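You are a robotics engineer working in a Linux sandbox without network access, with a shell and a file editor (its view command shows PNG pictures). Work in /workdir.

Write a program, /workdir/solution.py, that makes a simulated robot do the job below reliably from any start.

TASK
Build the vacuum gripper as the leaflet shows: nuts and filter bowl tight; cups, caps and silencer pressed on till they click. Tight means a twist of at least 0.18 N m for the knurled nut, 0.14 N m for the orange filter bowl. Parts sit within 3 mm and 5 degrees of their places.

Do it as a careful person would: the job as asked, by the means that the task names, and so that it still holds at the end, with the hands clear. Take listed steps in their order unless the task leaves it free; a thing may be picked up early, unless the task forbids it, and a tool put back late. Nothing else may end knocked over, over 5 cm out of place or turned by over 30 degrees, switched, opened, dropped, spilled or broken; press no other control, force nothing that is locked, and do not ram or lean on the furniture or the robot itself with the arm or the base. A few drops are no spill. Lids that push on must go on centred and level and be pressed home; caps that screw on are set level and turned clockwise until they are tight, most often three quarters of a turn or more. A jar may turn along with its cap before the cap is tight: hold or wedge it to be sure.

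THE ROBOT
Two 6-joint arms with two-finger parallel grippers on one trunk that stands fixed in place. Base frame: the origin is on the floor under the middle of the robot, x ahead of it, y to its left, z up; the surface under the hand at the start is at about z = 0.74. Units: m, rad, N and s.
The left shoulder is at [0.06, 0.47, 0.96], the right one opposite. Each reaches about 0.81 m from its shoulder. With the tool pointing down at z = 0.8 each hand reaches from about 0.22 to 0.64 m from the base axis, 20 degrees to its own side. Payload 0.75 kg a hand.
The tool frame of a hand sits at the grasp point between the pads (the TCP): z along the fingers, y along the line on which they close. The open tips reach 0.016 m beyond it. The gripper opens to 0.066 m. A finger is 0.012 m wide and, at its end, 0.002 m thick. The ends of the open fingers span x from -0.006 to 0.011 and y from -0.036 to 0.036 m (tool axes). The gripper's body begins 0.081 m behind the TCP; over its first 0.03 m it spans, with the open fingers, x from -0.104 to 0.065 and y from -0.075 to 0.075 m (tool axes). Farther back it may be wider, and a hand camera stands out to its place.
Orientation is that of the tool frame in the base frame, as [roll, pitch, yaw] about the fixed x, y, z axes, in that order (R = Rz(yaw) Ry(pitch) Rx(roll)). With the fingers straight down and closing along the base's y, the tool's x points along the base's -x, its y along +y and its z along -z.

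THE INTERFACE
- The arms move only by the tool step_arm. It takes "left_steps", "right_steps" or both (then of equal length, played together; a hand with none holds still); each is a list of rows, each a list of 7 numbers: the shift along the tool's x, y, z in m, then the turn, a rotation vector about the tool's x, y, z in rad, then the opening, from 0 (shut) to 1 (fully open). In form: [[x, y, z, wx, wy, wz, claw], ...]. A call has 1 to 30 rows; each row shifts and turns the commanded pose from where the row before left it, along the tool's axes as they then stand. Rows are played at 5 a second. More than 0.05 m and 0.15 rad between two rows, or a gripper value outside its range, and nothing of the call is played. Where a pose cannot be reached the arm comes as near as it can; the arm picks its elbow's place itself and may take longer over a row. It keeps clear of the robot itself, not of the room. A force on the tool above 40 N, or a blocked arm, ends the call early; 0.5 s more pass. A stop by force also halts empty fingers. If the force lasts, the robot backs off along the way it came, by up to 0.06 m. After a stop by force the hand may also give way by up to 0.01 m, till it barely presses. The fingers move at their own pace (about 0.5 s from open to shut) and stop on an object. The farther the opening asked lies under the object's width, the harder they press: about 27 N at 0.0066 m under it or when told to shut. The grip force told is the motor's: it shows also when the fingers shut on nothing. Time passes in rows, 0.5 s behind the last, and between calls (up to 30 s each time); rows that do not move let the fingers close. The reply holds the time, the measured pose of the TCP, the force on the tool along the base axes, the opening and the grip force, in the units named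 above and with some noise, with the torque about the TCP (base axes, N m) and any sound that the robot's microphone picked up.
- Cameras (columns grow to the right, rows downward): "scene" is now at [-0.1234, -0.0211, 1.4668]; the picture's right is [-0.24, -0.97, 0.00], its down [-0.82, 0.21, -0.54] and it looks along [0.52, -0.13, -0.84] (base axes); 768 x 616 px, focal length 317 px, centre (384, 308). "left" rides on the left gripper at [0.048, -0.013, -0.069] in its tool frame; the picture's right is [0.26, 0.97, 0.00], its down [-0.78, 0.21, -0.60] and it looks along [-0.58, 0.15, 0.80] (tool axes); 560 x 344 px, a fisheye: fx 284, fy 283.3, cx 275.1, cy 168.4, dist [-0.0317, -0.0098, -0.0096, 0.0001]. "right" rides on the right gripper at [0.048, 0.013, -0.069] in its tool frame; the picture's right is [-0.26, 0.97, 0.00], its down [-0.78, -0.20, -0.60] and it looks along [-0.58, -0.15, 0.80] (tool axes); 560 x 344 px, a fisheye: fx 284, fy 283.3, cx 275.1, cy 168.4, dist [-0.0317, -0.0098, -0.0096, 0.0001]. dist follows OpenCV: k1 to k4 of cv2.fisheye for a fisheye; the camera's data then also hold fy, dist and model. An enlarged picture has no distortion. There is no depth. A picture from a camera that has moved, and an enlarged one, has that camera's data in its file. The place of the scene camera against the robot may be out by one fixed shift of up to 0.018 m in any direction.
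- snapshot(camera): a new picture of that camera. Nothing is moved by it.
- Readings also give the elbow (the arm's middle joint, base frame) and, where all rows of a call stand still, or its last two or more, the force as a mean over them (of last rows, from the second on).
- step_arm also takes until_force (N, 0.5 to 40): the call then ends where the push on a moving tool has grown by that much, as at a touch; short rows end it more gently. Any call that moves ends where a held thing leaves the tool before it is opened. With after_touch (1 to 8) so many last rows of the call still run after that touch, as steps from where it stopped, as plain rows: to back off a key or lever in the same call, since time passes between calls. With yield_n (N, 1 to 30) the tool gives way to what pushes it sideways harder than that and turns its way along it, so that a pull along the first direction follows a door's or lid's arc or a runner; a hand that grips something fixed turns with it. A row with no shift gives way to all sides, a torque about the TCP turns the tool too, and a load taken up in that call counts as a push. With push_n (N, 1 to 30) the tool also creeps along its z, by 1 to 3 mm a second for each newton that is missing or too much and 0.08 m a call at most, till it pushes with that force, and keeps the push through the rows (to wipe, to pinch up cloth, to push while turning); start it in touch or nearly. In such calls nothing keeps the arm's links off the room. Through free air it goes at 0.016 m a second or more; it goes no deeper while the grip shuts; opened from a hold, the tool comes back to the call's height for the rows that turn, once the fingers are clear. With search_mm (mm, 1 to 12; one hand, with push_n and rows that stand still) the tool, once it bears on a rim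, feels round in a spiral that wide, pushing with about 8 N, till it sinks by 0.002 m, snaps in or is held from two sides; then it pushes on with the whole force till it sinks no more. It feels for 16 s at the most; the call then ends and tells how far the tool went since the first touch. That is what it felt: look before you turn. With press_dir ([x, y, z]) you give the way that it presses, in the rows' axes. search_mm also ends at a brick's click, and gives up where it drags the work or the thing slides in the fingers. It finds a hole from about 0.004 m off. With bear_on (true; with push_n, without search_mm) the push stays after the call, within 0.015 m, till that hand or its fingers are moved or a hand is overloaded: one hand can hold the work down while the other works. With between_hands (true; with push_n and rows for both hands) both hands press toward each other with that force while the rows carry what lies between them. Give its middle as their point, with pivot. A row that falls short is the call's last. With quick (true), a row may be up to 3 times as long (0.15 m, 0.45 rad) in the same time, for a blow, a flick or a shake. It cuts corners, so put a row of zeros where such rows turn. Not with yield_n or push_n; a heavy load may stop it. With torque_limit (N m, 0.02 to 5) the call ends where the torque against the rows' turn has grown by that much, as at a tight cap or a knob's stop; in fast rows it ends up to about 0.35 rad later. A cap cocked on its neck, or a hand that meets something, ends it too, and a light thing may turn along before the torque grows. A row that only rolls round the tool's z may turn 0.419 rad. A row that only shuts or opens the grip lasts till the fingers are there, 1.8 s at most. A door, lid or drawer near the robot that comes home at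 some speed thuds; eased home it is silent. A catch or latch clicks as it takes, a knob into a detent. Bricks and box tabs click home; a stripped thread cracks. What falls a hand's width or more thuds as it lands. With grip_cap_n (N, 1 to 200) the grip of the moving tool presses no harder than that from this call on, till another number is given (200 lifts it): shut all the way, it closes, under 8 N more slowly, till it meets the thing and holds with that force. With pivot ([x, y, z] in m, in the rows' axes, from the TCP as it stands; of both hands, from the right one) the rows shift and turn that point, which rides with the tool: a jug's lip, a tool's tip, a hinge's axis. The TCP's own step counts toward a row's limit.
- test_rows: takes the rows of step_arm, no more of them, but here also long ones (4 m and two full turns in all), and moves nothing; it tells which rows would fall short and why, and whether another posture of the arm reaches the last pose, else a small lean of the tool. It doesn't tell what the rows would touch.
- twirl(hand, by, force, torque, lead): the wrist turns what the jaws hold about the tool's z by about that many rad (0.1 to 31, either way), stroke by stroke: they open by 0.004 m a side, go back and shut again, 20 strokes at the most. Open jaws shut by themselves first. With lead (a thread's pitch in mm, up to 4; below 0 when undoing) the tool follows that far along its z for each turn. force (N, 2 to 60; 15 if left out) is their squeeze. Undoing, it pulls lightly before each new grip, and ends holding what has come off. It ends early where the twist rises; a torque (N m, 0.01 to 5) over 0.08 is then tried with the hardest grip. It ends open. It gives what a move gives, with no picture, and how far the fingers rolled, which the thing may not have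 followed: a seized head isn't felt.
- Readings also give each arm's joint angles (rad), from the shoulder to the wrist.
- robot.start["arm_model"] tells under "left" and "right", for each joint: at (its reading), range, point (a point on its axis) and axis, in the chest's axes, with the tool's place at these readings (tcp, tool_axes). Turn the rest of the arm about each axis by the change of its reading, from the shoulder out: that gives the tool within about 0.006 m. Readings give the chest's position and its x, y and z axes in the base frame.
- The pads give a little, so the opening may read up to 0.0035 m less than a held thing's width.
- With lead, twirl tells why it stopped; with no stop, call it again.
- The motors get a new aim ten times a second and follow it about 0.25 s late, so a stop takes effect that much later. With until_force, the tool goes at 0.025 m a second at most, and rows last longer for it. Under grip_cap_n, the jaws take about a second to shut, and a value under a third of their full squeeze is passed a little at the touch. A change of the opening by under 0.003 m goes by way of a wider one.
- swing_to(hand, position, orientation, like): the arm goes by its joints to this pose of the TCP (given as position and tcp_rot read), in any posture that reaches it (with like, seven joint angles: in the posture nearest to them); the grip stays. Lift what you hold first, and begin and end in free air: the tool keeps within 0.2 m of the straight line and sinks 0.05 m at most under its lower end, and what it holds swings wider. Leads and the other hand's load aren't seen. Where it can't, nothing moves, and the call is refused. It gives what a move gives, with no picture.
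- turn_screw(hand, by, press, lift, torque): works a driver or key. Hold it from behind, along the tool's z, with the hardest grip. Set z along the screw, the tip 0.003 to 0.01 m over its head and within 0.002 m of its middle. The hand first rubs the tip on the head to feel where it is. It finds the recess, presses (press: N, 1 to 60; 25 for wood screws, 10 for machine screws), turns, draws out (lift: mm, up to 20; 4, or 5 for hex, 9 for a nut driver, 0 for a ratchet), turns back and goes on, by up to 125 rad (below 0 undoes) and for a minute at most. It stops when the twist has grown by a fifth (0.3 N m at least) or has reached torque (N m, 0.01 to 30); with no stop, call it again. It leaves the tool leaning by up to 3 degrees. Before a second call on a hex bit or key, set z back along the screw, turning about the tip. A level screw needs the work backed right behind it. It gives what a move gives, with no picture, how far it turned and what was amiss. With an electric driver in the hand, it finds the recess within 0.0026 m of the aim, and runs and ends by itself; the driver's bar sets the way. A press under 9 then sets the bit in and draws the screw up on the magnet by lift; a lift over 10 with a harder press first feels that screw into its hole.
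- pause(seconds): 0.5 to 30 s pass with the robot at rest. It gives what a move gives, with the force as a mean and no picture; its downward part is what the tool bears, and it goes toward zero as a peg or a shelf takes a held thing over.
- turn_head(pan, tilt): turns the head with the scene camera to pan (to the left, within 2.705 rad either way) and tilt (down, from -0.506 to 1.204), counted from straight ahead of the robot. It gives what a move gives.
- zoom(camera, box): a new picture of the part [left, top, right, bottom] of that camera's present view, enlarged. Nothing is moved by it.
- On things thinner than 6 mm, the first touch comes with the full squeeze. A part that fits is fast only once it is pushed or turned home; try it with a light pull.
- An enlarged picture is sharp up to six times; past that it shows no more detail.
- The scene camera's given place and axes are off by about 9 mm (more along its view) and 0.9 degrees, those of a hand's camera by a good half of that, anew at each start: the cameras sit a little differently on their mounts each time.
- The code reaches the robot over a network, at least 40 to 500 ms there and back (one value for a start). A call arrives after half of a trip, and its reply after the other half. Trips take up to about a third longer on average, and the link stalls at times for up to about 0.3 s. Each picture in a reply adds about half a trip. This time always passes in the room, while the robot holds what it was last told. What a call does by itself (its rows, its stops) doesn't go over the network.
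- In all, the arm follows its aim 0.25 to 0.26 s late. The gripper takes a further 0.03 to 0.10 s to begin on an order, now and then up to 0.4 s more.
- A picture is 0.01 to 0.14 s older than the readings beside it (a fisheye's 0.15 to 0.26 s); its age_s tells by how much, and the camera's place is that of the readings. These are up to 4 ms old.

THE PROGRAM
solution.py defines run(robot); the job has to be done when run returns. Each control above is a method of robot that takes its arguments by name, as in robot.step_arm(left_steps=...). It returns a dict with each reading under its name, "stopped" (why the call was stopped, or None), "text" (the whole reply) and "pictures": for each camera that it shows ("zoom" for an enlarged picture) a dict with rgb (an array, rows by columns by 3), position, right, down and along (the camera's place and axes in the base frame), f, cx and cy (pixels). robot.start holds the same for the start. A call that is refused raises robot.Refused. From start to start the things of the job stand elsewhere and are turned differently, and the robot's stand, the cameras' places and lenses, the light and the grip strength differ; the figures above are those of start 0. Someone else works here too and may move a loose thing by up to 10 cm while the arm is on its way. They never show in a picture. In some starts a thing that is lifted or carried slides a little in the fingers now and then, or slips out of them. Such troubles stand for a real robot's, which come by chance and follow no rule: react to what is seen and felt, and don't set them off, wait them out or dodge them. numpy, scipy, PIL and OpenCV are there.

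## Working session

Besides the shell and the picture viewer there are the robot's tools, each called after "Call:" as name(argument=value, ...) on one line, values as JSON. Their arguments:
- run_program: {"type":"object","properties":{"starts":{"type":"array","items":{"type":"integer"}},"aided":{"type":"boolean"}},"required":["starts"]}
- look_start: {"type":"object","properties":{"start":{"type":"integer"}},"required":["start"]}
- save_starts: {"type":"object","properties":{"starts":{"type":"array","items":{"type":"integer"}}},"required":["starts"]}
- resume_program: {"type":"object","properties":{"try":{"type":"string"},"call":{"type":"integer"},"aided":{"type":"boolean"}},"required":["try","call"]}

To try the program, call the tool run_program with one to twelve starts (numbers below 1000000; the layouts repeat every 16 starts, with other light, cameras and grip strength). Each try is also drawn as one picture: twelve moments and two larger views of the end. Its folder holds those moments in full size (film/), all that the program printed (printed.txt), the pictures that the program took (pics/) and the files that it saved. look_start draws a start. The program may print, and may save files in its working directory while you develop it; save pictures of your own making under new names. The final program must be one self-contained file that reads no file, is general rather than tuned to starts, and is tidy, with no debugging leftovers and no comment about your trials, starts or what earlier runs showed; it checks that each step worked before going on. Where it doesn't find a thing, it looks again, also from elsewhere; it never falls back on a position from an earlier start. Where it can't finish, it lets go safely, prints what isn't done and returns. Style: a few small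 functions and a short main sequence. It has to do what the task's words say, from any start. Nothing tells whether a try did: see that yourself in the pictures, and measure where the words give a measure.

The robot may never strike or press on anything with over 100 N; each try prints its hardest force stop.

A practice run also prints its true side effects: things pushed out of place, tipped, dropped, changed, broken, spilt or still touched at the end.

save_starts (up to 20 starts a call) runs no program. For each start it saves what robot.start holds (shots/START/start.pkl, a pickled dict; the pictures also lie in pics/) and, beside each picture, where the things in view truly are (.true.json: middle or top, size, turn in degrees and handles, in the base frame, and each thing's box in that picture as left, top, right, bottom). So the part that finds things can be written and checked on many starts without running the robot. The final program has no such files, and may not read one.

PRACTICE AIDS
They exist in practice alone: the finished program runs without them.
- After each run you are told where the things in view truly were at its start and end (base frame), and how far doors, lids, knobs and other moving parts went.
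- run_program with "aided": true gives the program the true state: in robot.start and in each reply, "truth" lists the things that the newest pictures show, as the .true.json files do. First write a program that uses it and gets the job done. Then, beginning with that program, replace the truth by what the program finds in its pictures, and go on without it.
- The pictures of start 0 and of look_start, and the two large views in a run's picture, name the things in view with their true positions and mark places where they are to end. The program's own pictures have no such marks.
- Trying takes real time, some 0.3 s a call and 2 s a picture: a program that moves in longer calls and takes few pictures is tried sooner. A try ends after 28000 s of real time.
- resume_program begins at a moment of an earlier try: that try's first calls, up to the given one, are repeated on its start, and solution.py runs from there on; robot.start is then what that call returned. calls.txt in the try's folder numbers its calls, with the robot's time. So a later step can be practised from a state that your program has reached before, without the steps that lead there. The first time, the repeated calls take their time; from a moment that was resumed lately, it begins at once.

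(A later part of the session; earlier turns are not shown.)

```bash
cd /workdir/dev && cat geo.py model.py sight.py
```

```text
import cv2
import numpy as np
from scipy.spatial import ConvexHull
from scipy.spatial.transform import Rotation

MM = 0.001
UP = np.array([0.0, 0.0, 1.0])


# ---------------------------------------------------------------- geometry

def unit(v):
    v = np.asarray(v, float)
    return v / (np.linalg.norm(v, axis=-1, keepdims=True) + 1e-12)


def rot(v):
    v = np.array(v, float)
    return Rotation.from_rotvec(v.reshape(-1, 3)).as_matrix().reshape(*v.shape, 3)


def about(axis, angle):
    """Rotations about the x, y or z axis (0, 1, 2)."""
    return rot(np.multiply.outer(angle, np.eye(3)[axis]))


def rotvec(R):
    return Rotation.from_matrix(R).as_rotvec()


def frame(R=None, p=(0, 0, 0)):
    R = np.eye(3) if R is None else R
    T = np.zeros((*R.shape[:-2], 4, 4))
    T[..., :3, :3], T[..., :3, 3], T[..., 3, 3] = R, p, 1
    return T


def inv(T):
    return np.linalg.inv(T)


def apply(T, P):
    return np.asarray(P) @ T[:3, :3].T + T[:3, 3]


def shifted(T, shift):
    return frame(None, shift) @ T


def grid(*axes):
    return np.stack(np.meshgrid(*axes, indexing="ij"), -1).reshape(-1, len(axes))


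def steps(span, step):
    return step * np.arange(-round(span / step), round(span / step) + 1)


def nudge(T, x):
    """T shifted by x[:3] and turned about its own origin by x[3:], both in the outer axes."""
    return frame(rot(x[3:]) @ T[:3, :3], T[:3, 3] + x[:3])


def gap(A, B):
    """The x for which nudge(A, x) is B."""
    return np.r_[B[:3, 3] - A[:3, 3], rotvec(B[:3, :3] @ A[:3, :3].T)]


def turn_between(a, b):
    """The rotation vector of the shortest turn from direction a to direction b."""
    c = np.cross(a, b)
    if np.linalg.norm(c) < 1e-9:
        return np.zeros(3) if np.dot(a, b) > 0 else np.pi * unit(np.cross(a, [0.6, 0.8, 0.01]))
    return unit(c) * np.arctan2(np.linalg.norm(c), np.dot(a, b))


def along(axis, p):
    """A frame at p whose z is the given axis."""
    return frame(rot(turn_between(UP, axis)), p)


class View:
    """One picture with its lens; T is the camera's pose as the robot reads it."""

    def __init__(self, pic):
        self.rgb = np.asarray(pic["rgb"], np.float32)
        axes = np.column_stack([pic["right"], pic["down"], pic["along"]])
        self.T = frame(Rotation.from_matrix(axes).as_matrix(), pic["position"])
        self.f = np.array([pic["f"], pic.get("fy", pic["f"])])
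        self.c = np.array([pic["cx"], pic["cy"]]) - 0.5
        self.k = pic["dist"] if pic.get("model") == "fisheye" else None
        self.smooth = {}

    def bend(self, angle):
        return angle * np.polyval([*self.k[::-1], 1.0], angle ** 2)

    def project(self, P):
        P = np.asarray(P, float)
        if self.k is None:
            return P[..., :2] / np.maximum(P[..., 2:], 1e-4) * self.f + self.c
        r = np.linalg.norm(P[..., :2], axis=-1, keepdims=True) + 1e-12
        return P[..., :2] / r * self.bend(np.minimum(np.arctan2(r, P[..., 2:]), 1.2)) * self.f + self.c

    def rays(self, uv):
        m = (np.asarray(uv, float) - self.c) / self.f
        r = np.linalg.norm(m, axis=-1, keepdims=True) + 1e-12
        if self.k is None:
            angle = np.arctan(r)
        else:
            table = np.linspace(0, 1.25, 400)
            angle = np.interp(r, self.bend(table), table)
        return np.concatenate([m / r * np.sin(angle), np.cos(angle)], axis=-1)

    def holds(self, uv, margin=3):
        h, w = self.rgb.shape[:2]
        ok = (uv[..., 0] > margin) & (uv[..., 0] < w - 1 - margin) & (uv[..., 1] > margin) & (uv[..., 1] < h - 1 - margin)
        return ok if self.k is None else ok & (np.linalg.norm((uv - self.c) / self.f, axis=-1) < 0.95)

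    def colours(self, uv, blur=0.7):
        if blur not in self.smooth:
            self.smooth[blur] = cv2.GaussianBlur(self.rgb, (0, 0), blur)
        flat = np.asarray(uv, np.float32).reshape(-1, 2)
        grid = np.resize(flat, (len(flat) // 1000 + 1, 1000, 2))
        out = cv2.remap(self.smooth[blur], grid, None, cv2.INTER_LINEAR, borderMode=cv2.BORDER_REPLICATE)
        return out.reshape(-1, 3)[:len(flat)].reshape(*np.shape(uv)[:-1], 3)


class Solid:
    """A turned shape about z. Its profile (radius, height in mm) runs from the foot round the outside to the top and
    down any bore; corners listed in `faint` make no edge worth following."""

    CELL = 0.1 * MM

    def __init__(self, profile, faint=()):
        self.profile = np.array(profile, float) * MM
        self.faint = faint
        self.radius = self.profile[:, 0].max()
        self.low, self.high = self.profile[:, 1].min(), self.profile[:, 1].max()
        self.middle = np.array([0, 0, (self.low + self.high) / 2])
        self.reach = np.hypot(self.radius, (self.high - self.low) / 2)
        cells = np.round((self.profile - [0, self.low]) / self.CELL).astype(np.int32) + [0, 4]
        filled = cv2.fillPoly(np.zeros(cells.max(0)[::-1] + 5, np.uint8), [cells], 1)
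        self.filled = cv2.erode(filled, np.ones((3, 3), np.uint8)) > 0

    def contains(self, P):
        r = np.round(np.hypot(P[..., 0], P[..., 1]) / self.CELL).astype(int)
        z = np.round((P[..., 2] - self.low) / self.CELL).astype(int) + 4
        return self.filled[np.clip(z, 0, self.filled.shape[0] - 1), np.minimum(r, self.filled.shape[1] - 1)]

    def hides(self, P, eye):
        """Which of the points P this shape hides from the eye."""
        d = unit(eye - P)
        nearest = ((self.middle - P) * d).sum(1)
        miss = np.linalg.norm(P + nearest[:, None] * d - self.middle, axis=1)
        near = (miss < self.reach) & (nearest > -self.reach)
        start = np.maximum(nearest[near] - self.reach, 0.3 * MM)
        s = np.linspace(start, nearest[near] + self.reach, 60).T
        hidden = np.zeros(len(P), bool)
        hidden[near] = self.contains(P[near, None] + s[..., None] * d[near, None]).any(1)
        return hidden

    def edges(self, eye, step):
        """Points on the rims and outlines that the eye sees, and the direction of the edge at each."""
        points, tangents = [], []
        for i, (r, z) in enumerate(self.profile):
            if r > 0 and i not in self.faint:
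                t = np.linspace(0, 2 * np.pi, max(12, int(2 * np.pi * r / step)), endpoint=False)
                points.append(np.column_stack([r * np.cos(t), r * np.sin(t), z + 0 * t]))
                tangents.append(np.column_stack([-np.sin(t), np.cos(t), 0 * t]))
        rho, phi = np.hypot(eye[0], eye[1]) + 1e-9, np.arctan2(eye[1], eye[0])
        for (r0, z0), (r1, z1) in zip(self.profile, self.profile[1:]):
            if z1 - z0 < 1.5 * MM:
                continue
            cos = (r0 + (r1 - r0) * (eye[2] - z0) / (z1 - z0)) / rho
            if abs(cos) < 1:
                n = max(2, int(np.hypot(r1 - r0, z1 - z0) / step))
                s = (np.arange(n)[:, None] + 0.5) / n
                for t in phi + np.arccos(cos) * np.array([-1, 1]):
                    a, b = (np.array([r * np.cos(t), r * np.sin(t), z]) for r, z in ((r0, z0), (r1, z1)))
                    points.append(a + s * (b - a))
                    tangents.append(np.tile(unit(b - a), (n, 1)))
        P, D = np.vstack(points), np.vstack(tangents)
        seen = ~self.hides(P, eye)
        return P[seen], D[seen]


def line_edges(corners, step):
    points, tangents = [], []
    for a, b in zip(corners, corners[1:]):
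        n = max(2, int(np.linalg.norm(b - a) / step))
        points.append(a + (np.arange(n)[:, None] + 0.5) / n * (b - a))
        tangents.append(np.tile(unit(b - a), (n, 1)))
    return np.vstack(points), np.vstack(tangents)


def edge_normals(view, P, D):
    uv = view.project(P)
    t = unit(view.project(P + 1e-4 * D) - uv)
    return uv, np.column_stack([-t[:, 1], t[:, 0]])


def edge_strength(view, uv, normals, reach, blur=0.7):
    """How sharply the colour changes across each edge point, at half-pixel steps up to `reach` either side."""
    offsets = np.arange(-reach, reach + 0.01, 0.5)
    wide = np.r_[offsets[0] - 0.5, offsets, offsets[-1] + 0.5]
    c = view.colours(uv[:, None] + wide[None, :, None] * normals[:, None], blur)
    return offsets, np.linalg.norm(c[:, 2:] - c[:, :-2], axis=2)


def nearest_edges(view, uv, normals, spread):
    """For each point: the offset in pixels of the likeliest edge along its normal, and a weight from 0 to 1."""
    offsets, g = edge_strength(view, uv, normals, np.ceil(2.5 * spread) + 1, 0.7 if spread < 3 else 1.2)
    peak = (g[:, 1:-1] >= g[:, :-2]) & (g[:, 1:-1] > g[:, 2:])
    merit = np.tanh(g[:, 1:-1] / 25) * peak * np.exp(-0.5 * (offsets[1:-1] / (1.5 * spread)) ** 2)
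    k = merit.argmax(1) + 1
    a, b, c = (g[np.arange(len(g)), k + i] for i in (-1, 0, 1))
    fine = np.clip(0.25 * (a - c) / np.minimum(a - 2 * b + c, -1e-6), -0.3, 0.3)
    return offsets[k] + fine, np.clip((b - 4) / 12, 0, 1) * (merit.max(1) > 0)
from geo import *

# ---------------------------------------------------------------- the things, in mm

PLATE_TOP, MAT_TOP, TABLE_TOP = 0.764, 0.748, 0.740
STUDS = [(x, y) for y in (38, -38) for x in (-75, 75)]
NIPPLES = [(0, 44), (0, -44)]
FILTER, EXHAUST = (-28, 0), (30, 0)

STUD = Solid([(0, 0.2), (4.83, 0.2), (4.83, 14.57), (4.95, 14.57), (4.95, 28.07), (3.5, 29.85), (3.5, 38.36), (2.4, 40),
              (1.6, 40), (0, 40)], faint=(2,))
SCREW = Solid([(0, 0), (5.35, 0), (4.3, 0.55), (0, 0.55)])
NIPPLE = Solid([(0, 0), (6.5, 0), (6.5, 1.4), (6.5, 2.8), (6.5, 4.2), (4.2, 4.2), (4.2, 11.37), (3, 12.92), (1.86, 12.92),
                (0, 12.92)], faint=(1, 2, 3, 4, 5))
BOSS = Solid([(0, 0.2), (13.5, 0.2), (13.5, 7.1), (12.7, 7.92), (8.26, 7.92), (7.45, 7.1), (7.45, 0.3), (0, 0.3)])
PORT = Solid([(0, 0.2), (8, 0.2), (8, 7.27), (7, 7.75), (7, 10.4), (4.26, 10.5), (3.7, 9.5), (3.7, 3), (0, 3)], faint=(6, 7))
FITTINGS = [(solid, np.array([x, y, 0]) * MM) for solid, places in (
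    (STUD, STUDS), (SCREW, [(x, y) for x in (-40, 40) for y in (-48, 48)]), (NIPPLE, NIPPLES), (BOSS, [FILTER]),
    (PORT, [EXHAUST])) for x, y in places]
PLATE_HALF = np.array([99.28, 59.08]) * MM
FINGER_OUTLINE = np.array([(-15.54, 2.79, -15), (-4.84, -0.28, 15.8), (4.84, -0.13, 16.2), (4.84, 1.4, 16.29),
                           (9.09, 11.08, -5)]) * MM


def plate_edges(eye, step, solids=FITTINGS):
    corners = np.array([(-1, -1), (1, -1), (1, 1), (-1, 1), (-1, -1)]) * PLATE_HALF
    found = [line_edges(np.column_stack([corners, np.full(5, -0.9 * MM)]), 3 * step)]
    for solid, p in solids:
        P, D = solid.edges(eye - p, step)
        found.append((P + p, D))
    P, D = (np.vstack(x) for x in zip(*found))
    seen = np.ones(len(P), bool)
    for solid, p in solids:
        if solid.high > 3 * MM:
            seen &= ~solid.hides(P - p, eye - p)
    return P[seen], D[seen]


def finger_edges(width):
    """The outline of both fingertips, running so that each edge's normal in a picture points out of the finger."""
    P, D = line_edges(FINGER_OUTLINE + [0, width / 2, 0], 0.7 * MM)
    return np.vstack([P, P * [1, -1, 1]]), np.vstack([-D, D * [1, -1, 1]])


def finger_blocks(width):
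    """Each finger as two convex blocks: their corners in the hand's frame."""
    tip = [(x, y, 16.3) for x in (-4.9, 4.9) for y in (-0.3, 1.4)] + [(x, y, -45) for x in (-26, 17) for y in (5.7, 29)]
    root = [(x, y, z) for x, z in ((-24, -40), (14, -24), (27, -30), (33, -45), (33, -80), (-30, -80)) for y in (5.5, 29)]
    return [(np.array(block) * MM + [0, width / 2, 0]) * [1, side, 1] for block in (tip, root) for side in (1, -1)]


def past_fingers(P, eye, width, margin):
    """Which points (in the hand's frame) the eye sees past the fingers."""
    free = np.ones(len(P), bool)
    for block in finger_blocks(width):
        planes = ConvexHull(block).equations
        start, slope = planes[:, :3] @ eye + planes[:, 3] - margin, (P - eye) @ planes[:, :3].T
        with np.errstate(divide="ignore", invalid="ignore"):
            crossing = -start / slope
        free &= np.where(slope < 0, crossing, 0).max(1) > np.where(slope >= 0, crossing, 1).min(1).clip(max=1)
    return free


def hand_points(width, camera_side):
    """Points all over the underside of the hand, and how far each is to keep from other things."""
    def lining(corners):
        hull = ConvexHull(corners)
        pairs = {tuple(sorted(face[[i, i - 1]])) for face in hull.simplices for i in range(3)}
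        return np.vstack([line_edges(corners[list(pair)], 7 * MM)[0] for pair in pairs] + [corners])

    boxes = [((-33, 33), (-75, 75), (-105, -81)), ((-106, -58), (-24, 24), (-150, -100)), ((-35, 35), (-32, 32), (-210, -130))]
    camera = [(x, 13 * camera_side + y, z) for x, z in ((56, -63), (39, -75), (67, -79), (52, -92)) for y in (-12, 12)]
    P = np.vstack([lining(block) for block in finger_blocks(width) + [grid(*box) * MM for box in boxes] + [np.array(camera) * MM]])
    P = P[np.unique(np.round(P / (6 * MM)), axis=0, return_index=True)[1]]
    P = np.vstack([P, *(block[:4] for block in finger_blocks(width)[:2])])
    return P, np.interp(P[:, 2], [-0.1, -0.05, 0.016], [0.012, 0.006, 0.0005])
from model import *

# ---------------------------------------------------------------- fitting shapes to pictures


def fit_edges(views, edges, T, spreads, sigma, free=None):
    """Move the pose T (thing in the camera's axes) till the thing's edges lie on those of the pictures.

    Gives the pose, the share of edge points that found their edge, and the pose's covariance."""
    prior, weight = T, np.linalg.inv(sigma) if np.ndim(sigma) == 2 else np.diag(1 / np.asarray(sigma, float) ** 2)
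    for spread in spreads:
        P, D = edges(inv(T)[:3, 3])
        P, D = apply(T, P), D @ T[:3, :3].T
        open_to_view = (P[:, 2] > 0.01) & (True if free is None else free(P))
        J, r, sure = [], [], []
        for view in views:
            uv, n = edge_normals(view, P, D)
            use = view.holds(uv) & open_to_view
            if use.sum() > 3:
                off, weights = nearest_edges(view, uv[use], n[use], spread)
                slope = np.column_stack([((view.project(P[use] + e) - uv[use]) * n[use]).sum(1) for e in 1e-5 * np.eye(3)]) / 1e-5
                J.append(np.hstack([slope, np.cross(P[use] - T[:3, 3], slope)]))
                r.append(off)
                sure.append(weights)
        if not J:
            return prior, 0.0, np.linalg.inv(weight)
        J, r, sure = np.vstack(J), np.concatenate(r), np.concatenate(sure)
        x, x0 = np.zeros(6), gap(T, prior)
        for _ in range(5):
            w = sure / (1 + ((r - J @ x) / (0.7 * spread)) ** 2) ** 2 / spread ** 2 / 4
            H = J.T @ (J * w[:, None]) + weight
            x = np.linalg.solve(H, J.T @ (w * r) + weight @ x0)
        T = nudge(T, x)
    return T, np.mean((np.abs(r - J @ x) < spreads[-1]) * sure), np.linalg.inv(H)


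def best_move(view, P, D, moves, blur):
    """Of the given moves (4 x 4 each), the one that best lays the edge points P on the picture's edges."""
    uv, n = edge_normals(view, P, D)
    use = view.holds(uv, -30)
    uv = view.project(np.einsum("tij,pj->tpi", moves[:, :3, :3], P[use]) + moves[:, None, :3, 3])
    step = np.linalg.norm(view.colours(uv + n[use], blur) - view.colours(uv - n[use], blur), axis=2)
    return moves[(np.tanh(step / 25) * view.holds(uv)).sum(1).argmax()]


def fit_fingers(view, width, mount):
    """The camera's true pose in the frame of the fingers, from their dark tips in its picture."""
    P, D = finger_edges(width)
    T = inv(mount)
    shifts = grid(*[steps(0.02, 0.0018)] * 3)
    _, n = edge_normals(view, apply(T, P[::3]), D[::3] @ T[:3, :3].T)
    uv = view.project(apply(T, P[::3]) + shifts[:, None])
    outside, inside = (view.colours(uv + side * 4 * n, 2.0).max(2) + 10 for side in (1, -1))
    T = nudge(T, np.r_[shifts[np.tanh(np.log(outside / inside)).mean(1).argmax()], 0, 0, 0])
    T, share, _ = fit_edges([view], lambda eye: (P, D), T, [5, 4, 3, 2, 1.5, 1, 1], [0.005] * 3 + [0.008] * 3)
    return inv(T), share


def top_view(views, eye, z, xs, ys):
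    """The level plane at height z as the views show it, over the grid xs by ys."""
    P = apply(inv(eye), grid(xs, ys, [z]))
    picture, nearest = np.zeros((len(P), 3), np.float32), np.full(len(P), np.inf)
    for view in views:
        uv = view.project(P)
        off_centre = np.abs(uv / view.rgb.shape[1::-1] - 0.5).max(1)
        use = view.holds(uv) & (off_centre < nearest)
        if use.any():
            picture[use], nearest[use] = view.colours(uv[use]), off_centre[use]
    return picture.reshape(len(xs), len(ys), 3)


def find_plate(views):
    """Roughly, the plate's pose in the scene camera's axes: a grey oblong on the blue-green mat."""
    eye, cell = views[0].T, 0.002
    xs, ys = np.arange(0.2, 0.8, cell), np.arange(-0.6, 0.6, cell)
    rgb = top_view(views, eye, PLATE_TOP, xs, ys)
    teal = (rgb[..., 1] + rgb[..., 2] - 2 * rgb[..., 0]) / (rgb.sum(2) + 30)
    teal = np.float32(teal > 0.6 * np.percentile(teal, 85))
    found = []
    for yaw in steps(0.6, 0.05) - np.pi / 2:
        local = np.abs(grid(steps(0.14, cell), steps(0.14, cell)) @ rot([0, 0, yaw])[:2, :2])
        out = (local - PLATE_HALF).max(1).reshape(141, 141)
        inner, ring = (out < 0) & (out > -0.02), (out > 0) & (out < 0.025)
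        score = cv2.filter2D(teal, -1, ring / ring.sum() - inner / inner.sum())
        i, j = np.unravel_index(score.argmax(), score.shape)
        found.append((score.max(), yaw, xs[i], ys[j]))
    _, yaw, x, y = max(found)
    return inv(eye) @ frame(rot([0, 0, yaw]), [x, y, PLATE_TOP])


def seek_plate(views, T, solids, turn, depth, free=None):
    """Fit the plate from a guess T that may be off by the angle `turn`, as the camera sees it, and by `depth`."""
    view, ray, distance = views[0], unit(T[:3, 3]), np.linalg.norm(T[:3, 3])
    pixel, fits = distance / view.f[0], []
    across = steps(turn, 3 / view.f[0])
    moves = frame(rot(grid(across, across, steps(max(turn, 0.03), 0.035)) @ along(ray, 0)[:3, :3].T))
    for shift in (0, -depth, depth):
        guess = nudge(T, np.r_[shift * ray, 0, 0, 0])
        P, D = plate_edges(inv(guess)[:3, 3], 6 * pixel, solids)
        guess = best_move(view, apply(guess, P), D @ guess[:3, :3].T, moves, 1.5) @ guess
        fits.append(fit_edges(views, lambda eye: plate_edges(eye, 3 * pixel, solids), guess,
                              [8, 8, 6, 6, 4, 4, 3, 2, 1.5, 1, 1], [0.02] * 3 + [max(0.015, turn / 2)] * 3, free))
        if fits[-1][1] > 0.6:
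            break
    return max(fits, key=lambda fit: fit[1])
```

```bash
cd /workdir/dev && cat arm.py bench.py base.py du.py
```

```text
from sight import *

# ---------------------------------------------------------------- the arms

JOINTS = [0, 1, 3, 4, 5, 6]
RUN_UP = np.array([0.012, 0.05, 0.03, 0.02, 0.03, 0.02])


class Trouble(Exception):
    """A step did not go as it should."""


def tool_axes(heading, tilt, roll=0.0):
    """Fingers down, then tipped forward by `tilt` toward `heading`; the camera is on the side of the shoulder."""
    return about(2, heading) @ about(1, np.pi - tilt) @ about(2, roll)


class Chain:
    """An arm as waist, dip of the upper arm, bend of the elbow, and roll, pitch and roll of the wrist."""

    def __init__(self, model, chest):
        points = np.array([*model["point"], model["tcp"]])[[1, 3, 5, 7]] + chest
        self.shoulder, self.links = points[0], np.linalg.norm(np.diff(points, axis=0), axis=1)
        self.signs = np.where([1, 0, 0, 1, 0, 1], np.sign(model["axis"][0][2]), 1)
        at = np.array(model["at"])[JOINTS] * self.signs
        self.zero = at - self.joints(frame(np.transpose(model["tool_axes"]), points[3]), at[3])
        self.zero[3:] = 0
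        self.low, self.high = np.array(model["range"])[JOINTS].T - self.zero

    def pose(self, q):
        upper = about(2, q[0]) @ about(1, q[1])
        fore = upper @ about(1, q[2])
        R = fore @ about(0, q[3]) @ about(1, q[4]) @ about(0, q[5]) @ about(1, np.pi / 2)
        return frame(R, self.shoulder + self.links @ [upper[:, 0], fore[:, 0], R[:, 2]])

    def joints(self, T, roll=0.0):
        """The joints for one pose or many, with the forearm rolled less than a quarter turn from `roll`."""
        a, b, c = self.links
        x, y, z = np.moveaxis(T[..., :3, 3] - c * T[..., :3, 2] - self.shoulder, -1, 0)
        bend = np.arccos(np.clip((x * x + y * y + z * z - a * a - b * b) / (2 * a * b), -1, 1))
        waist, dip = np.arctan2(y, x), -np.arctan2(z, np.hypot(x, y)) - np.arctan2(b * np.sin(bend), a + b * np.cos(bend))
        W = about(1, -dip - bend) @ about(2, -waist) @ T[..., :3, :3] @ about(1, -np.pi / 2)
        s = np.where(np.cos(np.arctan2(W[..., 1, 0], -W[..., 2, 0]) - roll) > 0, 1, -1)
        return np.stack([waist, dip, bend, np.arctan2(s * W[..., 1, 0], -s * W[..., 2, 0]),
                         s * np.arccos(np.clip(W[..., 0, 0], -1, 1)), np.arctan2(s * W[..., 0, 1], s * W[..., 0, 2])], -1)


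class Arm:
    """One arm with its camera. Poses are those of the real fingers in the bench's frame: the arm learns how they
    differ from its readings (a shift of its foot, an offset in each joint, a shift of the hand) from the plate."""

    def __init__(self, robot, side, plate):
        self.robot, self.side, self.centre = robot, side, frame(None, plate[:3, 3])
        self.trace = []
        self.chain = Chain(robot.start["arm_model"][side], robot.start["chest position"])
        self.errors = np.r_[np.zeros(12), 0.0027, np.zeros(5)]
        self.doubt = np.diag(np.r_[0.02, 0.02, 0.008, 0.005, 0.005, 0.02, 0.01, 0.01, 0.01, 0.04, 0.04, 0.03,
                                   [0.002] * 3, [0.008] * 3] ** 2)
        self.note(robot.start)
        self.aim, self.lag, self.opening = self.q, np.zeros(6), 0.066
        self.mount = inv(self.hand) @ View(robot.start["pictures"][side]).T

    def note(self, reply):
        self.reply = reply
        reading = frame(Rotation.from_euler("xyz", reply[self.side + "_tcp_rot"]).as_matrix(), reply[self.side + "_position"])
        self.q = self.chain.joints(reading, reply[self.side + "_joint angles"][4] * self.chain.signs[3])
        self.width = reply[self.side + "_gripper_width"]
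        self.force = np.array(reply[self.side + "_contact_force"])

    def foot(self, errors):
        return nudge(self.centre, errors[:6]) @ inv(self.centre)

    def hand_at(self, q, errors=None):
        errors = self.errors if errors is None else errors
        return self.foot(errors) @ self.chain.pose(q + errors[6:12]) @ nudge(np.eye(4), errors[12:])

    def joints_for(self, hand, roll=0.0):
        tool = inv(self.foot(self.errors)) @ hand @ inv(nudge(np.eye(4), self.errors[12:]))
        return self.chain.joints(tool, roll) - self.errors[6:12]

    @property
    def hand(self):
        return self.hand_at(self.q)

    @property
    def eye(self):
        return self.hand @ self.mount

    @property
    def shoulder(self):
        return apply(self.foot(self.errors), self.chain.shoulder)

    def heading(self, p):
        return np.arctan2(*(p[:2] - self.shoulder[:2])[::-1])

    def strain(self, hands):
        """How awkward each pose is for the arm: 0 at ease, 1 at the edge of what it can hold well."""
        q = self.joints_for(hands)
        spare = np.minimum(self.chain.high - q, q - self.chain.low) / [0.3, 0.1, 0.3, 0.3, 0.3, 0.3]
        bend, roll, pitch = np.moveaxis(np.abs(q[..., 2:5]), -1, 0)
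        return np.max([1.4 - spare.min(-1), (0.75 - bend) / 0.27, (roll - 0.6) / 0.7, (0.7 - pitch) / 0.35, 0 * bend], axis=0)

    def within_reach(self, hand):
        """The pose, drawn back toward the shoulder as far as its reach requires."""
        wrist = apply(hand, [0, 0, -self.chain.links[2]]) - self.shoulder
        level = wrist * [1, 1, 0]
        return shifted(hand, -unit(level) * max(0, np.linalg.norm(level) - np.sqrt(0.588 ** 2 - wrist[2] ** 2)))

    def miss(self, hand):
        return gap(self.hand, hand)

    def learn(self, plate, seen, doubt):
        """Take in that the camera sees the plate at the pose `seen`, with that covariance."""
        def surprise(errors):
            return gap(inv(self.hand_at(self.q, errors) @ self.mount) @ plate, seen)

        self.doubt += np.diag(np.r_[3e-4, 3e-4, 1e-4, 0, 0, 1e-3, [4e-4] * 3, [1.5e-3] * 3, np.zeros(6)] ** 2)
        noise = doubt + np.diag(np.r_[[1.5e-4] * 3, [1.5e-3] * 3] ** 2)
        errors = self.errors
        for _ in range(3):
            left = surprise(errors)
            J = np.column_stack([left - surprise(errors + e) for e in 1e-5 * np.eye(18)]) / 1e-5
            gain = self.doubt @ J.T @ np.linalg.inv(J @ self.doubt @ J.T + noise)
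            errors = self.errors + gain @ (left + J @ (errors - self.errors))
        self.errors, self.doubt = errors, self.doubt - gain @ J @ self.doubt

    def swing(self, hand):
        self.aim = self.joints_for(hand) + self.lag
        T, like = self.chain.pose(self.aim), np.insert((self.aim + self.chain.zero) * self.chain.signs, 2, 0)
        self.note(self.robot.swing_to(hand=self.side, position=T[:3, 3].tolist(), like=like.tolist(),
                                      orientation=Rotation.from_matrix(T[:3, :3]).as_euler("xyz").tolist()))

    def play(self, aims, pace=0.2, **options):
        """Send the motors through these joint aims, on straight lines; a repeated aim is a row at rest."""
        rows, T = [], self.chain.pose(self.aim)
        for q in aims:
            start, way = T, gap(T, self.chain.pose(q))
            n = int(max(np.linalg.norm(way[:3]) / (0.2 * pace), np.linalg.norm(way[3:]) / 0.14)) + 1
            for i in range(1, n + 1):
                row = inv(T) @ nudge(start, way * i / n)
                rows.append([*row[:3, 3].tolist(), *rotvec(row[:3, :3]).tolist(), float(np.clip(self.opening / 0.066, 0, 1))])
                T = T @ row
        for i in range(0, len(rows), 30):
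            self.note(self.robot.step_arm(**{self.side + "_steps": rows[i:i + 30]}, **options))
        self.aim = aims[-1]

    def move(self, *hands, **options):
        aims, q = [], self.q
        for hand in hands:
            q = self.joints_for(hand, q[3])
            if q[2] < 0.3:
                raise Trouble("a pose is out of reach")
            aims.append(q + self.lag)
        self.play(aims, **options)
        if not options.keys() & {"until_force", "push_n"} and (self.reply["stopped"] or np.linalg.norm(self.miss(hands[-1])[:3]) > 0.05):
            raise Trouble("the arm was held up")

    def settle(self, hand, onward, within=0.0008):
        """Come to rest at this pose with every joint already running the way it has to for the move `onward`, so
        that friction drags on each of them the same way each time, and the lag found can be allowed for."""
        q = self.joints_for(hand, self.q[3])
        way = np.where(self.joints_for(shifted(hand, onward), q[3]) >= q, 1, -1)
        for _ in range(4):
            self.play([q + self.lag - way * RUN_UP, q + self.lag], pace=0.1)
            self.lag = np.clip(self.aim - self.q, -0.08, 0.08)
            self.trace.append(self.miss(hand))
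            if np.linalg.norm(self.miss(hand)[:3]) < within:
                break

    def grip(self, opening, **options):
        self.opening = opening
        self.play([self.aim], **options)

    def snapshot(self):
        return View(self.robot.snapshot(camera=self.side)["pictures"][self.side])

    def zoom(self, middle, size):
        u, v = np.clip(middle, size / 2, np.array([560, 344]) - size / 2)
        box = [float(x) for x in (u - size / 2, v - size / 2, u + size / 2, v + size / 2)]
        return View(self.robot.zoom(camera=self.side, box=box)["pictures"]["zoom"])

    def sees(self, P):
        """Which points, in the camera's axes, are not behind the fingers."""
        return past_fingers(apply(self.mount, P), self.mount[:3, 3], self.width, 0.3 * MM)

    def viewpoint(self, p, R, distance):
        """The hand's pose, with the axes R, from which the camera sees p just beyond the fingertips."""
        return frame(R, p - R @ apply(self.mount, distance * unit([0, -0.24, 1])))
from arm import *

# ---------------------------------------------------------------- what is on the bench


class Bench:
    def __init__(self):
        self.plate, self.parts, self.extra = None, [], []

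    def floor(self, P):
        local = np.abs(apply(inv(self.plate), P)[..., :2, None] - np.array([[0, 0], [0, -0.05]]))
        return np.where((local[..., 0] < PLATE_HALF + 0.012).all(-1), PLATE_TOP,
                        np.where((local[..., 1] < [0.405, 0.165]).all(-1), MAT_TOP, TABLE_TOP))

    def posts(self, but=None):
        """Everything that stands up, as upright cylinders: x, y, radius, top."""
        posts = [[*apply(self.plate, p)[:2], solid.radius, PLATE_TOP + solid.high] for solid, p in FITTINGS if solid.high > 0.003]
        return np.array(posts + self.extra)

    def room(self, hands, points, margins, but=None):
        """For each pose of the hand, by how much its points keep more than their margins from everything."""
        P = np.einsum("nij,pj->npi", hands[:, :3, :3], points) + hands[:, None, :3, 3]
        room = np.minimum((P[..., 2] - self.floor(P) - margins).min(1), 0.02)
        for x, y, radius, top in self.posts(but):
            n, p = np.nonzero((P[..., 2] < top + 0.03) & (np.abs(P[..., 0] - x) < radius + 0.03))
            beside = np.hypot(P[n, p, 0] - x, P[n, p, 1] - y) - radius - 0.002
            np.minimum.at(room, n, np.maximum(beside, P[n, p, 2] - top) - margins[p])
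        return room

    def cost(self, arm, hands, width, but=None, spare=0.0):
        """How unhandy each pose is; infinite where the arm cannot take it or the hand has no room."""
        flat = hands.reshape(-1, 4, 4)
        cost = arm.strain(flat)
        able = (cost < 1) & (flat[:, 2, 2] < -0.5)
        room = self.room(flat[able], *hand_points(width, np.sign(arm.mount[1, 3])), but) - spare
        cost[~able] = np.inf
        cost[able] = np.where(room > 0, cost[able] ** 2 + np.exp(-room / 0.004), np.inf)
        return cost.reshape(hands.shape[:-2])
from bench import *
import pickle,time
LOG=open('log.txt','w')
def log(*a): print(*a,file=LOG,flush=True)
np.set_printoptions(precision=2,suppress=True,linewidth=170)
class Spy:
    def __init__(s,robot): s.robot=robot; s.start=robot.start; s.Refused=robot.Refused; s.n=0; s.loud=False; s.truth=None
    def __getattr__(s,name):
        def call(**kw):
            r=getattr(s.robot,name)(**kw); s.n+=1
            if r.get('truth'): s.truth=r['truth']
            lines=[l for l in r['text'].split('\n') if l.strip() and not any(l.startswith(k) for k in ('left_','right_','clock','chest','head pan','left joints','right joints','stopped in'))]
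            if name not in ('snapshot','zoom') and (s.loud or r.get('stopped') or 'ound' in r['text'] or 'short' in r['text']): log('   #',s.n,name,{k:v for k,v in kw.items() if not isinstance(v,list) and k!='hand'},(r.get('stopped') or '')[:110],'|',' '.join(lines)[:500])
            return r
        return call
def scene_zoom(robot,middle,w=128):
    h=w*616/768; u,v=middle
    return View(robot.zoom(camera='scene',box=[float(x) for x in (u-w/2,v-h/2,u+w/2,v+h/2)])['pictures']['zoom'])
def park_pose(arm):
    s=np.sign(arm.shoulder[1]); return frame(tool_axes(0.4*s,0),[0.30,0.58*s,1.02])
def setup(robot):
    b=Bench(); b.robot=robot; b.solids=list(FITTINGS)
    b.arms=[Arm(robot,h,frame(None,[0.5,0,0.76])) for h in ('left','right')]
    for a in b.arms:
        a.swing(park_pose(a)); a.grip(0.04); a.mount,sh=fit_fingers(a.zoom((275,172),330),a.width,a.mount); log('fingers',sh,a.mount[:3,3]*1000); a.opening=0.066
    robot.turn_head(pan=0,tilt=0.9)
    b.scene=v=View(robot.snapshot(camera='scene')['pictures']['scene'])
    T=find_plate([v]); z=scene_zoom(robot,v.project(T[:3,3])); T,sh,_=seek_plate([z],T,FITTINGS,0.015,0.025)
    W=z.T@T; b.plate=frame(rot([0,0,np.arctan2(W[1,0],W[0,0])]),[*W[:2,3],PLATE_TOP]); b.eye=b.plate@inv(T); log('plate',sh,W[:3,3])
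    return b
def look_at_plate(b,a,rough=False):
    v=a.snapshot(); T=inv(a.eye)@b.plate
    if rough: S,sh,C=seek_plate([v],T,b.solids,rough,0.015,a.sees)
    else: S,sh,C=fit_edges([v],lambda e:plate_edges(e,0.0015,b.solids),T,[5,4,3,2,1.5,1,1],[.005]*3+[.03]*3,a.sees)
    x=gap(a.hand,b.plate@inv(S)@inv(a.mount)); log(' plate view',round(sh,2),x[:3]*1000,np.degrees(x[3:]),'sd',np.sqrt(np.diag(C))[:3]*1000)
    if sh>0.5: a.learn(b.plate,S,C)
    return v,S,sh
def best_view(b,a,p,turn,tilt,roll,dist,spare):
    o=grid(turn+steps(0.4,0.2),tilt+steps(0.4,0.1),[roll]); H=a.viewpoint(p,tool_axes(a.heading(p)+o[:,0],o[:,1],o[:,2]),dist)
    c=b.cost(a,H,0.066,spare=0); c[b.room(H,*hand_points(0.066,np.sign(a.mount[1,3])))<0.0]=np.inf
    c=b.cost(a,shifted(H,[0,0,-spare]),0.066)+np.where(a.strain(H)<1,0,np.inf)+10*((o-[turn,tilt,roll])**2).sum(1)
    return H[c.argmin()] if np.isfinite(c.min()) else None
def travel(b,a,H):
    if a.hand[2,3]<0.895: a.move(shifted(a.hand,[0,0,min(0.03,0.9-a.hand[2,3])]),a.within_reach(shifted(a.hand,[0,0,0.9-a.hand[2,3]])))
    a.swing(a.within_reach(shifted(H,[0,0,max(0,0.91-H[2,3])]))); a.lag=np.clip(a.aim-a.q,-.08,.08)
def calibrate(b,a):
    p=b.plate[:3,3]
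    for i,(turn,tilt,roll,dist) in enumerate(((0,0.4,0,0.24),(0.6,0.5,0.5,0.21),(-0.6,0.5,-0.5,0.21),(0,0.2,0.9,0.19),(0,0.2,-0.9,0.19),(0,0.7,0,0.2))):
        H=best_view(b,a,p,turn,tilt,roll,dist,0.04 if i==0 else 0.025)
        if H is None: log('no view',i); continue
        if i==0 or a.joints_for(H)[4]*a.q[4]<0: travel(b,a,H)
        a.move(H,H); look_at_plate(b,a,(0.15,0.06,0.05,0.03,0.03,0.03)[i])
    log('cal',a.errors*1000)
import sys,json,glob,pickle,cv2,numpy as np
sys.path.insert(0,'/workdir/dev')
np.set_printoptions(precision=2,suppress=True,linewidth=170)
def loadpic(base):
    d=json.load(open(base+'.json')); d['rgb']=cv2.imread(base+'.png')[...,::-1].copy(); return d
def save(name,rgb): cv2.imwrite(name,np.clip(rgb,0,255).astype(np.uint8)[...,::-1])
def montage(ims,cols,h=None):
    h=h or max(i.shape[0] for i in ims)
    ims=[cv2.resize(np.clip(i,0,255).astype(np.uint8),(int(i.shape[1]*h/i.shape[0]),h),interpolation=cv2.INTER_AREA if h<i.shape[0] else cv2.INTER_CUBIC) for i in ims]
    rows=[np.hstack(ims[i:i+cols]) for i in range(0,len(ims),cols)]
    w=max(r.shape[1] for r in rows)
    return np.vstack([np.pad(r,((0,0),(0,w-r.shape[1]),(0,0))) for r in rows])
def dots(rgb,uv,col=(255,0,255),s=1,r=0):
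    im=cv2.resize(np.clip(rgb,0,255).astype(np.uint8),None,fx=s,fy=s,interpolation=cv2.INTER_CUBIC) if s!=1 else np.clip(rgb,0,255).astype(np.uint8).copy()
    for p in np.asarray(uv).reshape(-1,2):
        if np.all(np.abs(p)<5000): cv2.circle(im,tuple(int(round(x)) for x in ((p+0.5)*s-0.5)),r,col,-1)
    return im
def lastrun(k=1): return sorted(glob.glob('/workdir/runs/*'))[-k]
```

```bash
cd /workdir && ls runs; ls runs/014*; cat runs/014_start12/log.txt | tail -30; tail -5 runs/014_start12/calls.txt; cat dev/ba.py dev/ba_plate.py
```

```text
002_start0
003_start0
004_start0
005_start13
006_start13
007_start13
008_start13
009_start0
009_start1
009_start10
009_start12
009_start2
009_start6
010_start12
010_start6
011_start12
012_start12
013_start12
014_start12
calls.txt
film
film.png
log.txt
pics
printed.txt
solution.py
fingers 1.0 [ 48.63 -11.49 -70.8 ]
fingers 0.98143524 [ 42.06  11.47 -66.69]
plate 0.83052224 [ 0.51 -0.07  0.78]
 plate view 0.8 [22.47 -1.72 -1.2 ] [-0.73  1.46  3.4 ] sd [0.12 0.18 0.48]
 plate view 0.82 [-0.87 -1.01 -1.39] [-0.19  0.13 -0.06] sd [0.11 0.12 0.35]
 plate view 0.78 [ 0.48 -0.38 -0.81] [ 0.    0.18 -0.24] sd [0.11 0.13 0.38]
 plate view 0.8 [0.82 0.28 0.14] [-0.13  0.28 -0.09] sd [0.09 0.11 0.27]
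 plate view 0.85 [0.41 0.13 0.25] [0.19 0.07 0.01] sd [0.09 0.1  0.23]
 plate view 0.84 [ 0.35 -0.57 -0.02] [-0.01  0.16  0.07] sd [0.09 0.1  0.29]
cal [ 22.41  -2.12  -2.56   1.21   2.79  14.15   5.59   4.1   -3.73 -14.82  -1.07 -35.87   3.46  -0.23  -1.87  -1.29   3.41  -2.49]
   # 35 step_arm {}  | left hand out of reach, approached as far as the arm can: row 1 (row 1: the arm can't take that pose from this posture; short by 0.01 m and 0.0 rad)
31 36.8 s snapshot
32 36.9 s zoom
33 38.2 s step_arm
34 39.8 s swing_to
35 40.9 s step_arm
# bundle adjustment of turned shapes: tagged edge points so that profiles can be varied
from du import *
from fit import *
from scipy.optimize import least_squares
def tagged(solid,eye,step):
    tags=[]
    for i,(r,z) in enumerate(solid.profile):
        if r>0 and i not in solid.faint:
            for t in np.linspace(0,2*np.pi,max(12,int(2*np.pi*r/step)),endpoint=False): tags.append((i,i,0,t,0))
    for i,((r0,z0),(r1,z1)) in enumerate(zip(solid.profile,solid.profile[1:])):
        if z1-z0>=1.5*MM:
            n=max(2,int(np.hypot(r1-r0,z1-z0)/step))
            for sg in (-1,1):
                for k in range(n): tags.append((i,i+1,(k+.5)/n,0,sg))
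    tags=np.array(tags); P,D,ok=tagpts(solid.profile,tags,eye)
    return tags[ok&~solid.hides(P,eye)]
def tagpts(prof,tags,eye):
    a=prof[tags[:,0].astype(int)]; b=prof[tags[:,1].astype(int)]; s=tags[:,2:3]; rz=a+s*(b-a); sil=tags[:,4]!=0
    rho,phi=np.hypot(eye[0],eye[1]),np.arctan2(eye[1],eye[0])
    cos=(a[:,0]+(b[:,0]-a[:,0])*(eye[2]-a[:,1])/np.where(sil,b[:,1]-a[:,1],1))/rho
    t=np.where(sil,phi+tags[:,4]*np.arccos(np.clip(cos,-1,1)),tags[:,3])
    P=np.column_stack([rz[:,0]*np.cos(t),rz[:,0]*np.sin(t),rz[:,1]])
    d=b-a
    D=np.where(sil[:,None],unit(np.column_stack([d[:,0]*np.cos(t),d[:,0]*np.sin(t),d[:,1]])),np.column_stack([-np.sin(t),np.cos(t),0*t]))
    return P,D,~sil|(np.abs(cos)<1)
def rzmap(items,rmax,z0,z1,res=0.1):
    R,Z=np.meshgrid(np.arange(0.5,rmax,res),np.arange(z1,z0,-res)); acc=np.zeros(R.shape); cnt=np.zeros(R.shape)
    t=np.linspace(0,2*np.pi,48,endpoint=False)
    P=np.stack([R[...,None]*np.cos(t),R[...,None]*np.sin(t),Z[...,None]+0*t],-1).reshape(-1,3)*MM
    D=np.tile(np.column_stack([-np.sin(t),np.cos(t),0*t]),(R.size,1))
    for v,T in items:
        uv,n=edge_normals(v,apply(T,P),D@T[:3,:3].T); tg=np.column_stack([n[:,1],-n[:,0]])
        g=np.linalg.norm(v.colours(uv+.5*n)-v.colours(uv-.5*n),axis=1)-np.linalg.norm(v.colours(uv+.5*tg)-v.colours(uv-.5*tg),axis=1)*2
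        h=v.holds(uv); acc+=(np.tanh(np.maximum(g,0)/12)*h).reshape(*R.shape,-1).sum(2); cnt+=h.reshape(*R.shape,-1).sum(2)
    m=acc/np.maximum(cnt,1); im=cv2.resize(np.clip(m/m.max(),0,1)*255,None,fx=200*res/10*1,fy=200*res/10*1,interpolation=cv2.INTER_LINEAR).astype(np.uint8); im=cv2.applyColorMap(im,cv2.COLORMAP_INFERNO)[...,::-1].copy()
    from scipy.ndimage import maximum_filter
    pk=np.argwhere((m==maximum_filter(m,7))&(m>0.25*m.max()))
    return im,sorted([(round(float(R[i,j]),1),round(float(Z[i,j]),1),round(float(m[i,j]),2)) for i,j in pk],key=lambda t:-t[2])[:14]
import sys,time; sys.path.insert(0,'/workdir/dev')
from ba import *
import scipy.sparse as sp
D=pickle.load(open('/workdir/runs/005_start13/D.pkl','rb'))
g=dict(sx=75,sy=38,cx=40,cy=48,ny=44,bx=-28,ex=30,px=99.3,py=59.2,pz=-0.8,z0=0,
 s_r=4.85,s_z1=14.6,s_rt=4.95,s_z2=28.1,s_z3=29.9,s_r2=3.5,s_z4=38.4,s_r3=2.4,s_h=40,s_r4=1.6,
 c_r0=5.1,c_r=4.5,c_z=0.7,n_r=4.2,n_z=11.4,n_r2=3,n_h=13,n_r3=1.88,
 b_r=13.5,b_z=7.1,b_r2=12.7,b_h=8,b_r3=8.26,b_r4=7.45,b_z2=7.1,
 e_r=8,e_z=7.4,e_r1=7.0,e_z1=8,e_z2=10.4,e_r2=6.4,e_h=11,e_r3=4.3)
keys=list(g); g0=np.array([g[k] for k in keys],float)
def profs(x):
    G=type('G',(),dict(zip(keys,x)))
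    stud=([(0,0),(G.s_r,G.z0),(G.s_r,G.s_z1),(G.s_rt,G.s_z1),(G.s_rt,G.s_z2),(G.s_r2,G.s_z3),(G.s_r2,G.s_z4),(G.s_r3,G.s_h),(G.s_r4,G.s_h),(0,G.s_h)],(2,))
    screw=([(0,0),(G.c_r0,0),(G.c_r,G.c_z),(0,G.c_z)],())
    nip=([(0,0),(6.5,0),(6.5,1),(6.5,2),(6.5,3),(6.5,4),(G.n_r,4),(G.n_r,G.n_z),(G.n_r2,G.n_h),(G.n_r3,G.n_h),(0,G.n_h)],(1,2,3,4,5,6))
    boss=([(0,0),(G.b_r,G.z0),(G.b_r,G.b_z),(G.b_r2,G.b_h),(G.b_r3,G.b_h),(G.b_r4,G.b_z2),(G.b_r4,G.z0+0.1),(0,0.1)],())
    exh=([(0,0),(G.e_r,G.z0),(G.e_r,G.e_z),(G.e_r1,G.e_z1),(G.e_r1,G.e_z2),(G.e_r2,G.e_h),(G.e_r3,G.e_h),(3.7,9.5),(3.7,3),(0,3)],(7,8))
    F=[(0,(a*G.sx,b*G.sy,0)) for a in (-1,1) for b in (-1,1)]+[(1,(a*G.cx,b*G.cy,0)) for a in (-1,1) for b in (-1,1)]+[(2,(0,b*G.ny,0)) for b in (-1,1)]+[(3,(G.bx,0,0)),(4,(G.ex,0,0))]
    return [stud,screw,nip,boss,exh],F,G
S=np.linspace(0.03,0.97,30)[:,None]
def outline(G):
    c=np.array([(-1,-1,1),(1,-1,1),(1,1,1),(-1,1,1),(-1,-1,1)])*[G.px,G.py,G.pz]*MM
    return np.vstack([a+S*(b-a) for a,b in zip(c,c[1:])]),np.vstack([np.tile(unit(b-a),(30,1)) for a,b in zip(c,c[1:])])
recs=[r for r in D['views'] if r['zooms'] and r['share']>0.45]
V=[[View(r['pic'])]+[View(z) for z in r['zooms']] for r in recs]; Ts=[T@frame(None,[0,0,-0.0006]) for T in pickle.load(open('/tmp/Ts.pkl','rb'))]
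x=g0.copy(); fixed=[keys.index('sx'),keys.index('s_h')]
shift=np.zeros(2)
for it,spread in enumerate([2,2,1.5,1.5,1.5,1,1,1,1,1]):
    pr,F,G=profs(x); sol=[Solid(*p) for p in pr]
    H=np.zeros((len(x)+2+6*len(V),)*2); b=np.zeros(len(H)); res=[]
    for k,(views,T) in enumerate(zip(V,Ts)):
        eye=inv(T)[:3,3]
        tags=[tagged(sol[s],eye-np.array(p)*MM,0.0007) for s,p in F]
        def pts(x):
            pr,F,G=profs(x); o=[tagpts(np.array(pr[s][0])*MM,t,eye-np.array(p)*MM) for (s,p),t in zip(F,tags)]
            a,d=outline(G)
            return apply(T,np.vstack([q[0]+np.array(p)*MM for q,(s,p) in zip(o,F)]+[a])),np.vstack([q[1] for q in o]+[d])@T[:3,:3].T
        P,Dd=pts(x); dP=np.stack([(pts(x+0.01*e)[0]-P)/0.01 for e in np.eye(len(x))],-1)
        for j,v in enumerate(views):
            uv,n=edge_normals(v,P,Dd); use=v.holds(uv,8)
            use&=np.minimum(v.colours(uv+3*n).max(1),v.colours(uv-3*n).max(1))>48
            sp_=spread if j else max(1,spread/3)
            off,sure=nearest_edges(v,uv[use],n[use],sp_)
            sl=np.column_stack([((v.project(P[use]+e)-uv[use])*n[use]).sum(1) for e in 1e-5*np.eye(3)])/1e-5
            J=np.hstack([np.einsum('pi,pij->pj',sl,dP[use]),n[use]*(j==0),sl,np.cross(P[use]-T[:3,3],sl)])
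            w=sure/(1+(off/sp_)**2)**2*(1 if j==0 else 0.3)
            idx=np.r_[np.arange(len(x)+2),len(x)+2+6*k+np.arange(6)]
            H[np.ix_(idx,idx)]+=J.T@(J*w[:,None]); b[idx]+=J.T@(w*off); res.append((j>0,np.median(np.abs(off[sure>.5])) if (sure>.5).any() else 0))
    H[np.arange(len(x)+2),np.arange(len(x)+2)]+=3; H[fixed,fixed]+=1e9
    H[np.arange(len(x)),np.arange(len(x))]+=1e4*(it<3); d=np.linalg.solve(H,b)*1.3; x+=d[:len(x)]; shift+=d[len(x):len(x)+2]
    for views in V: views[0].c=views[0].c+d[len(x):len(x)+2]
    Ts=[nudge(T,d[len(x)+2+6*k:][:6]) for k,T in enumerate(Ts)]
    print(it,np.mean([r for z,r in res if z]),np.mean([r for z,r in res if not z]),shift)
print({k:round(float(v),2) for k,v in zip(keys,x)})
pr,F,G=profs(x); sol=[Solid(*p) for p in pr]; ims={}
for views,T in zip(V,Ts):
    eye=inv(T)[:3,3]
    for z in views[1:]:
        s,p=min(F,key=lambda f:np.linalg.norm(z.project(apply(T,np.array(f[1])*MM+sol[f[0]].middle))-280))
        P,_=sol[s].edges(eye-np.array(p)*MM,0.0006); ims.setdefault(s,[]).append(dots(z.rgb,z.project(apply(T,P+np.array(p)*MM)),(255,0,0)))
save('/tmp/a.png',montage([ims[0][7],ims[0][10],ims[2][1],ims[3][1],ims[4][2],ims[0][12]],3))

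pickle.dump(Ts,open('/tmp/Ts2.pkl','wb'))
```

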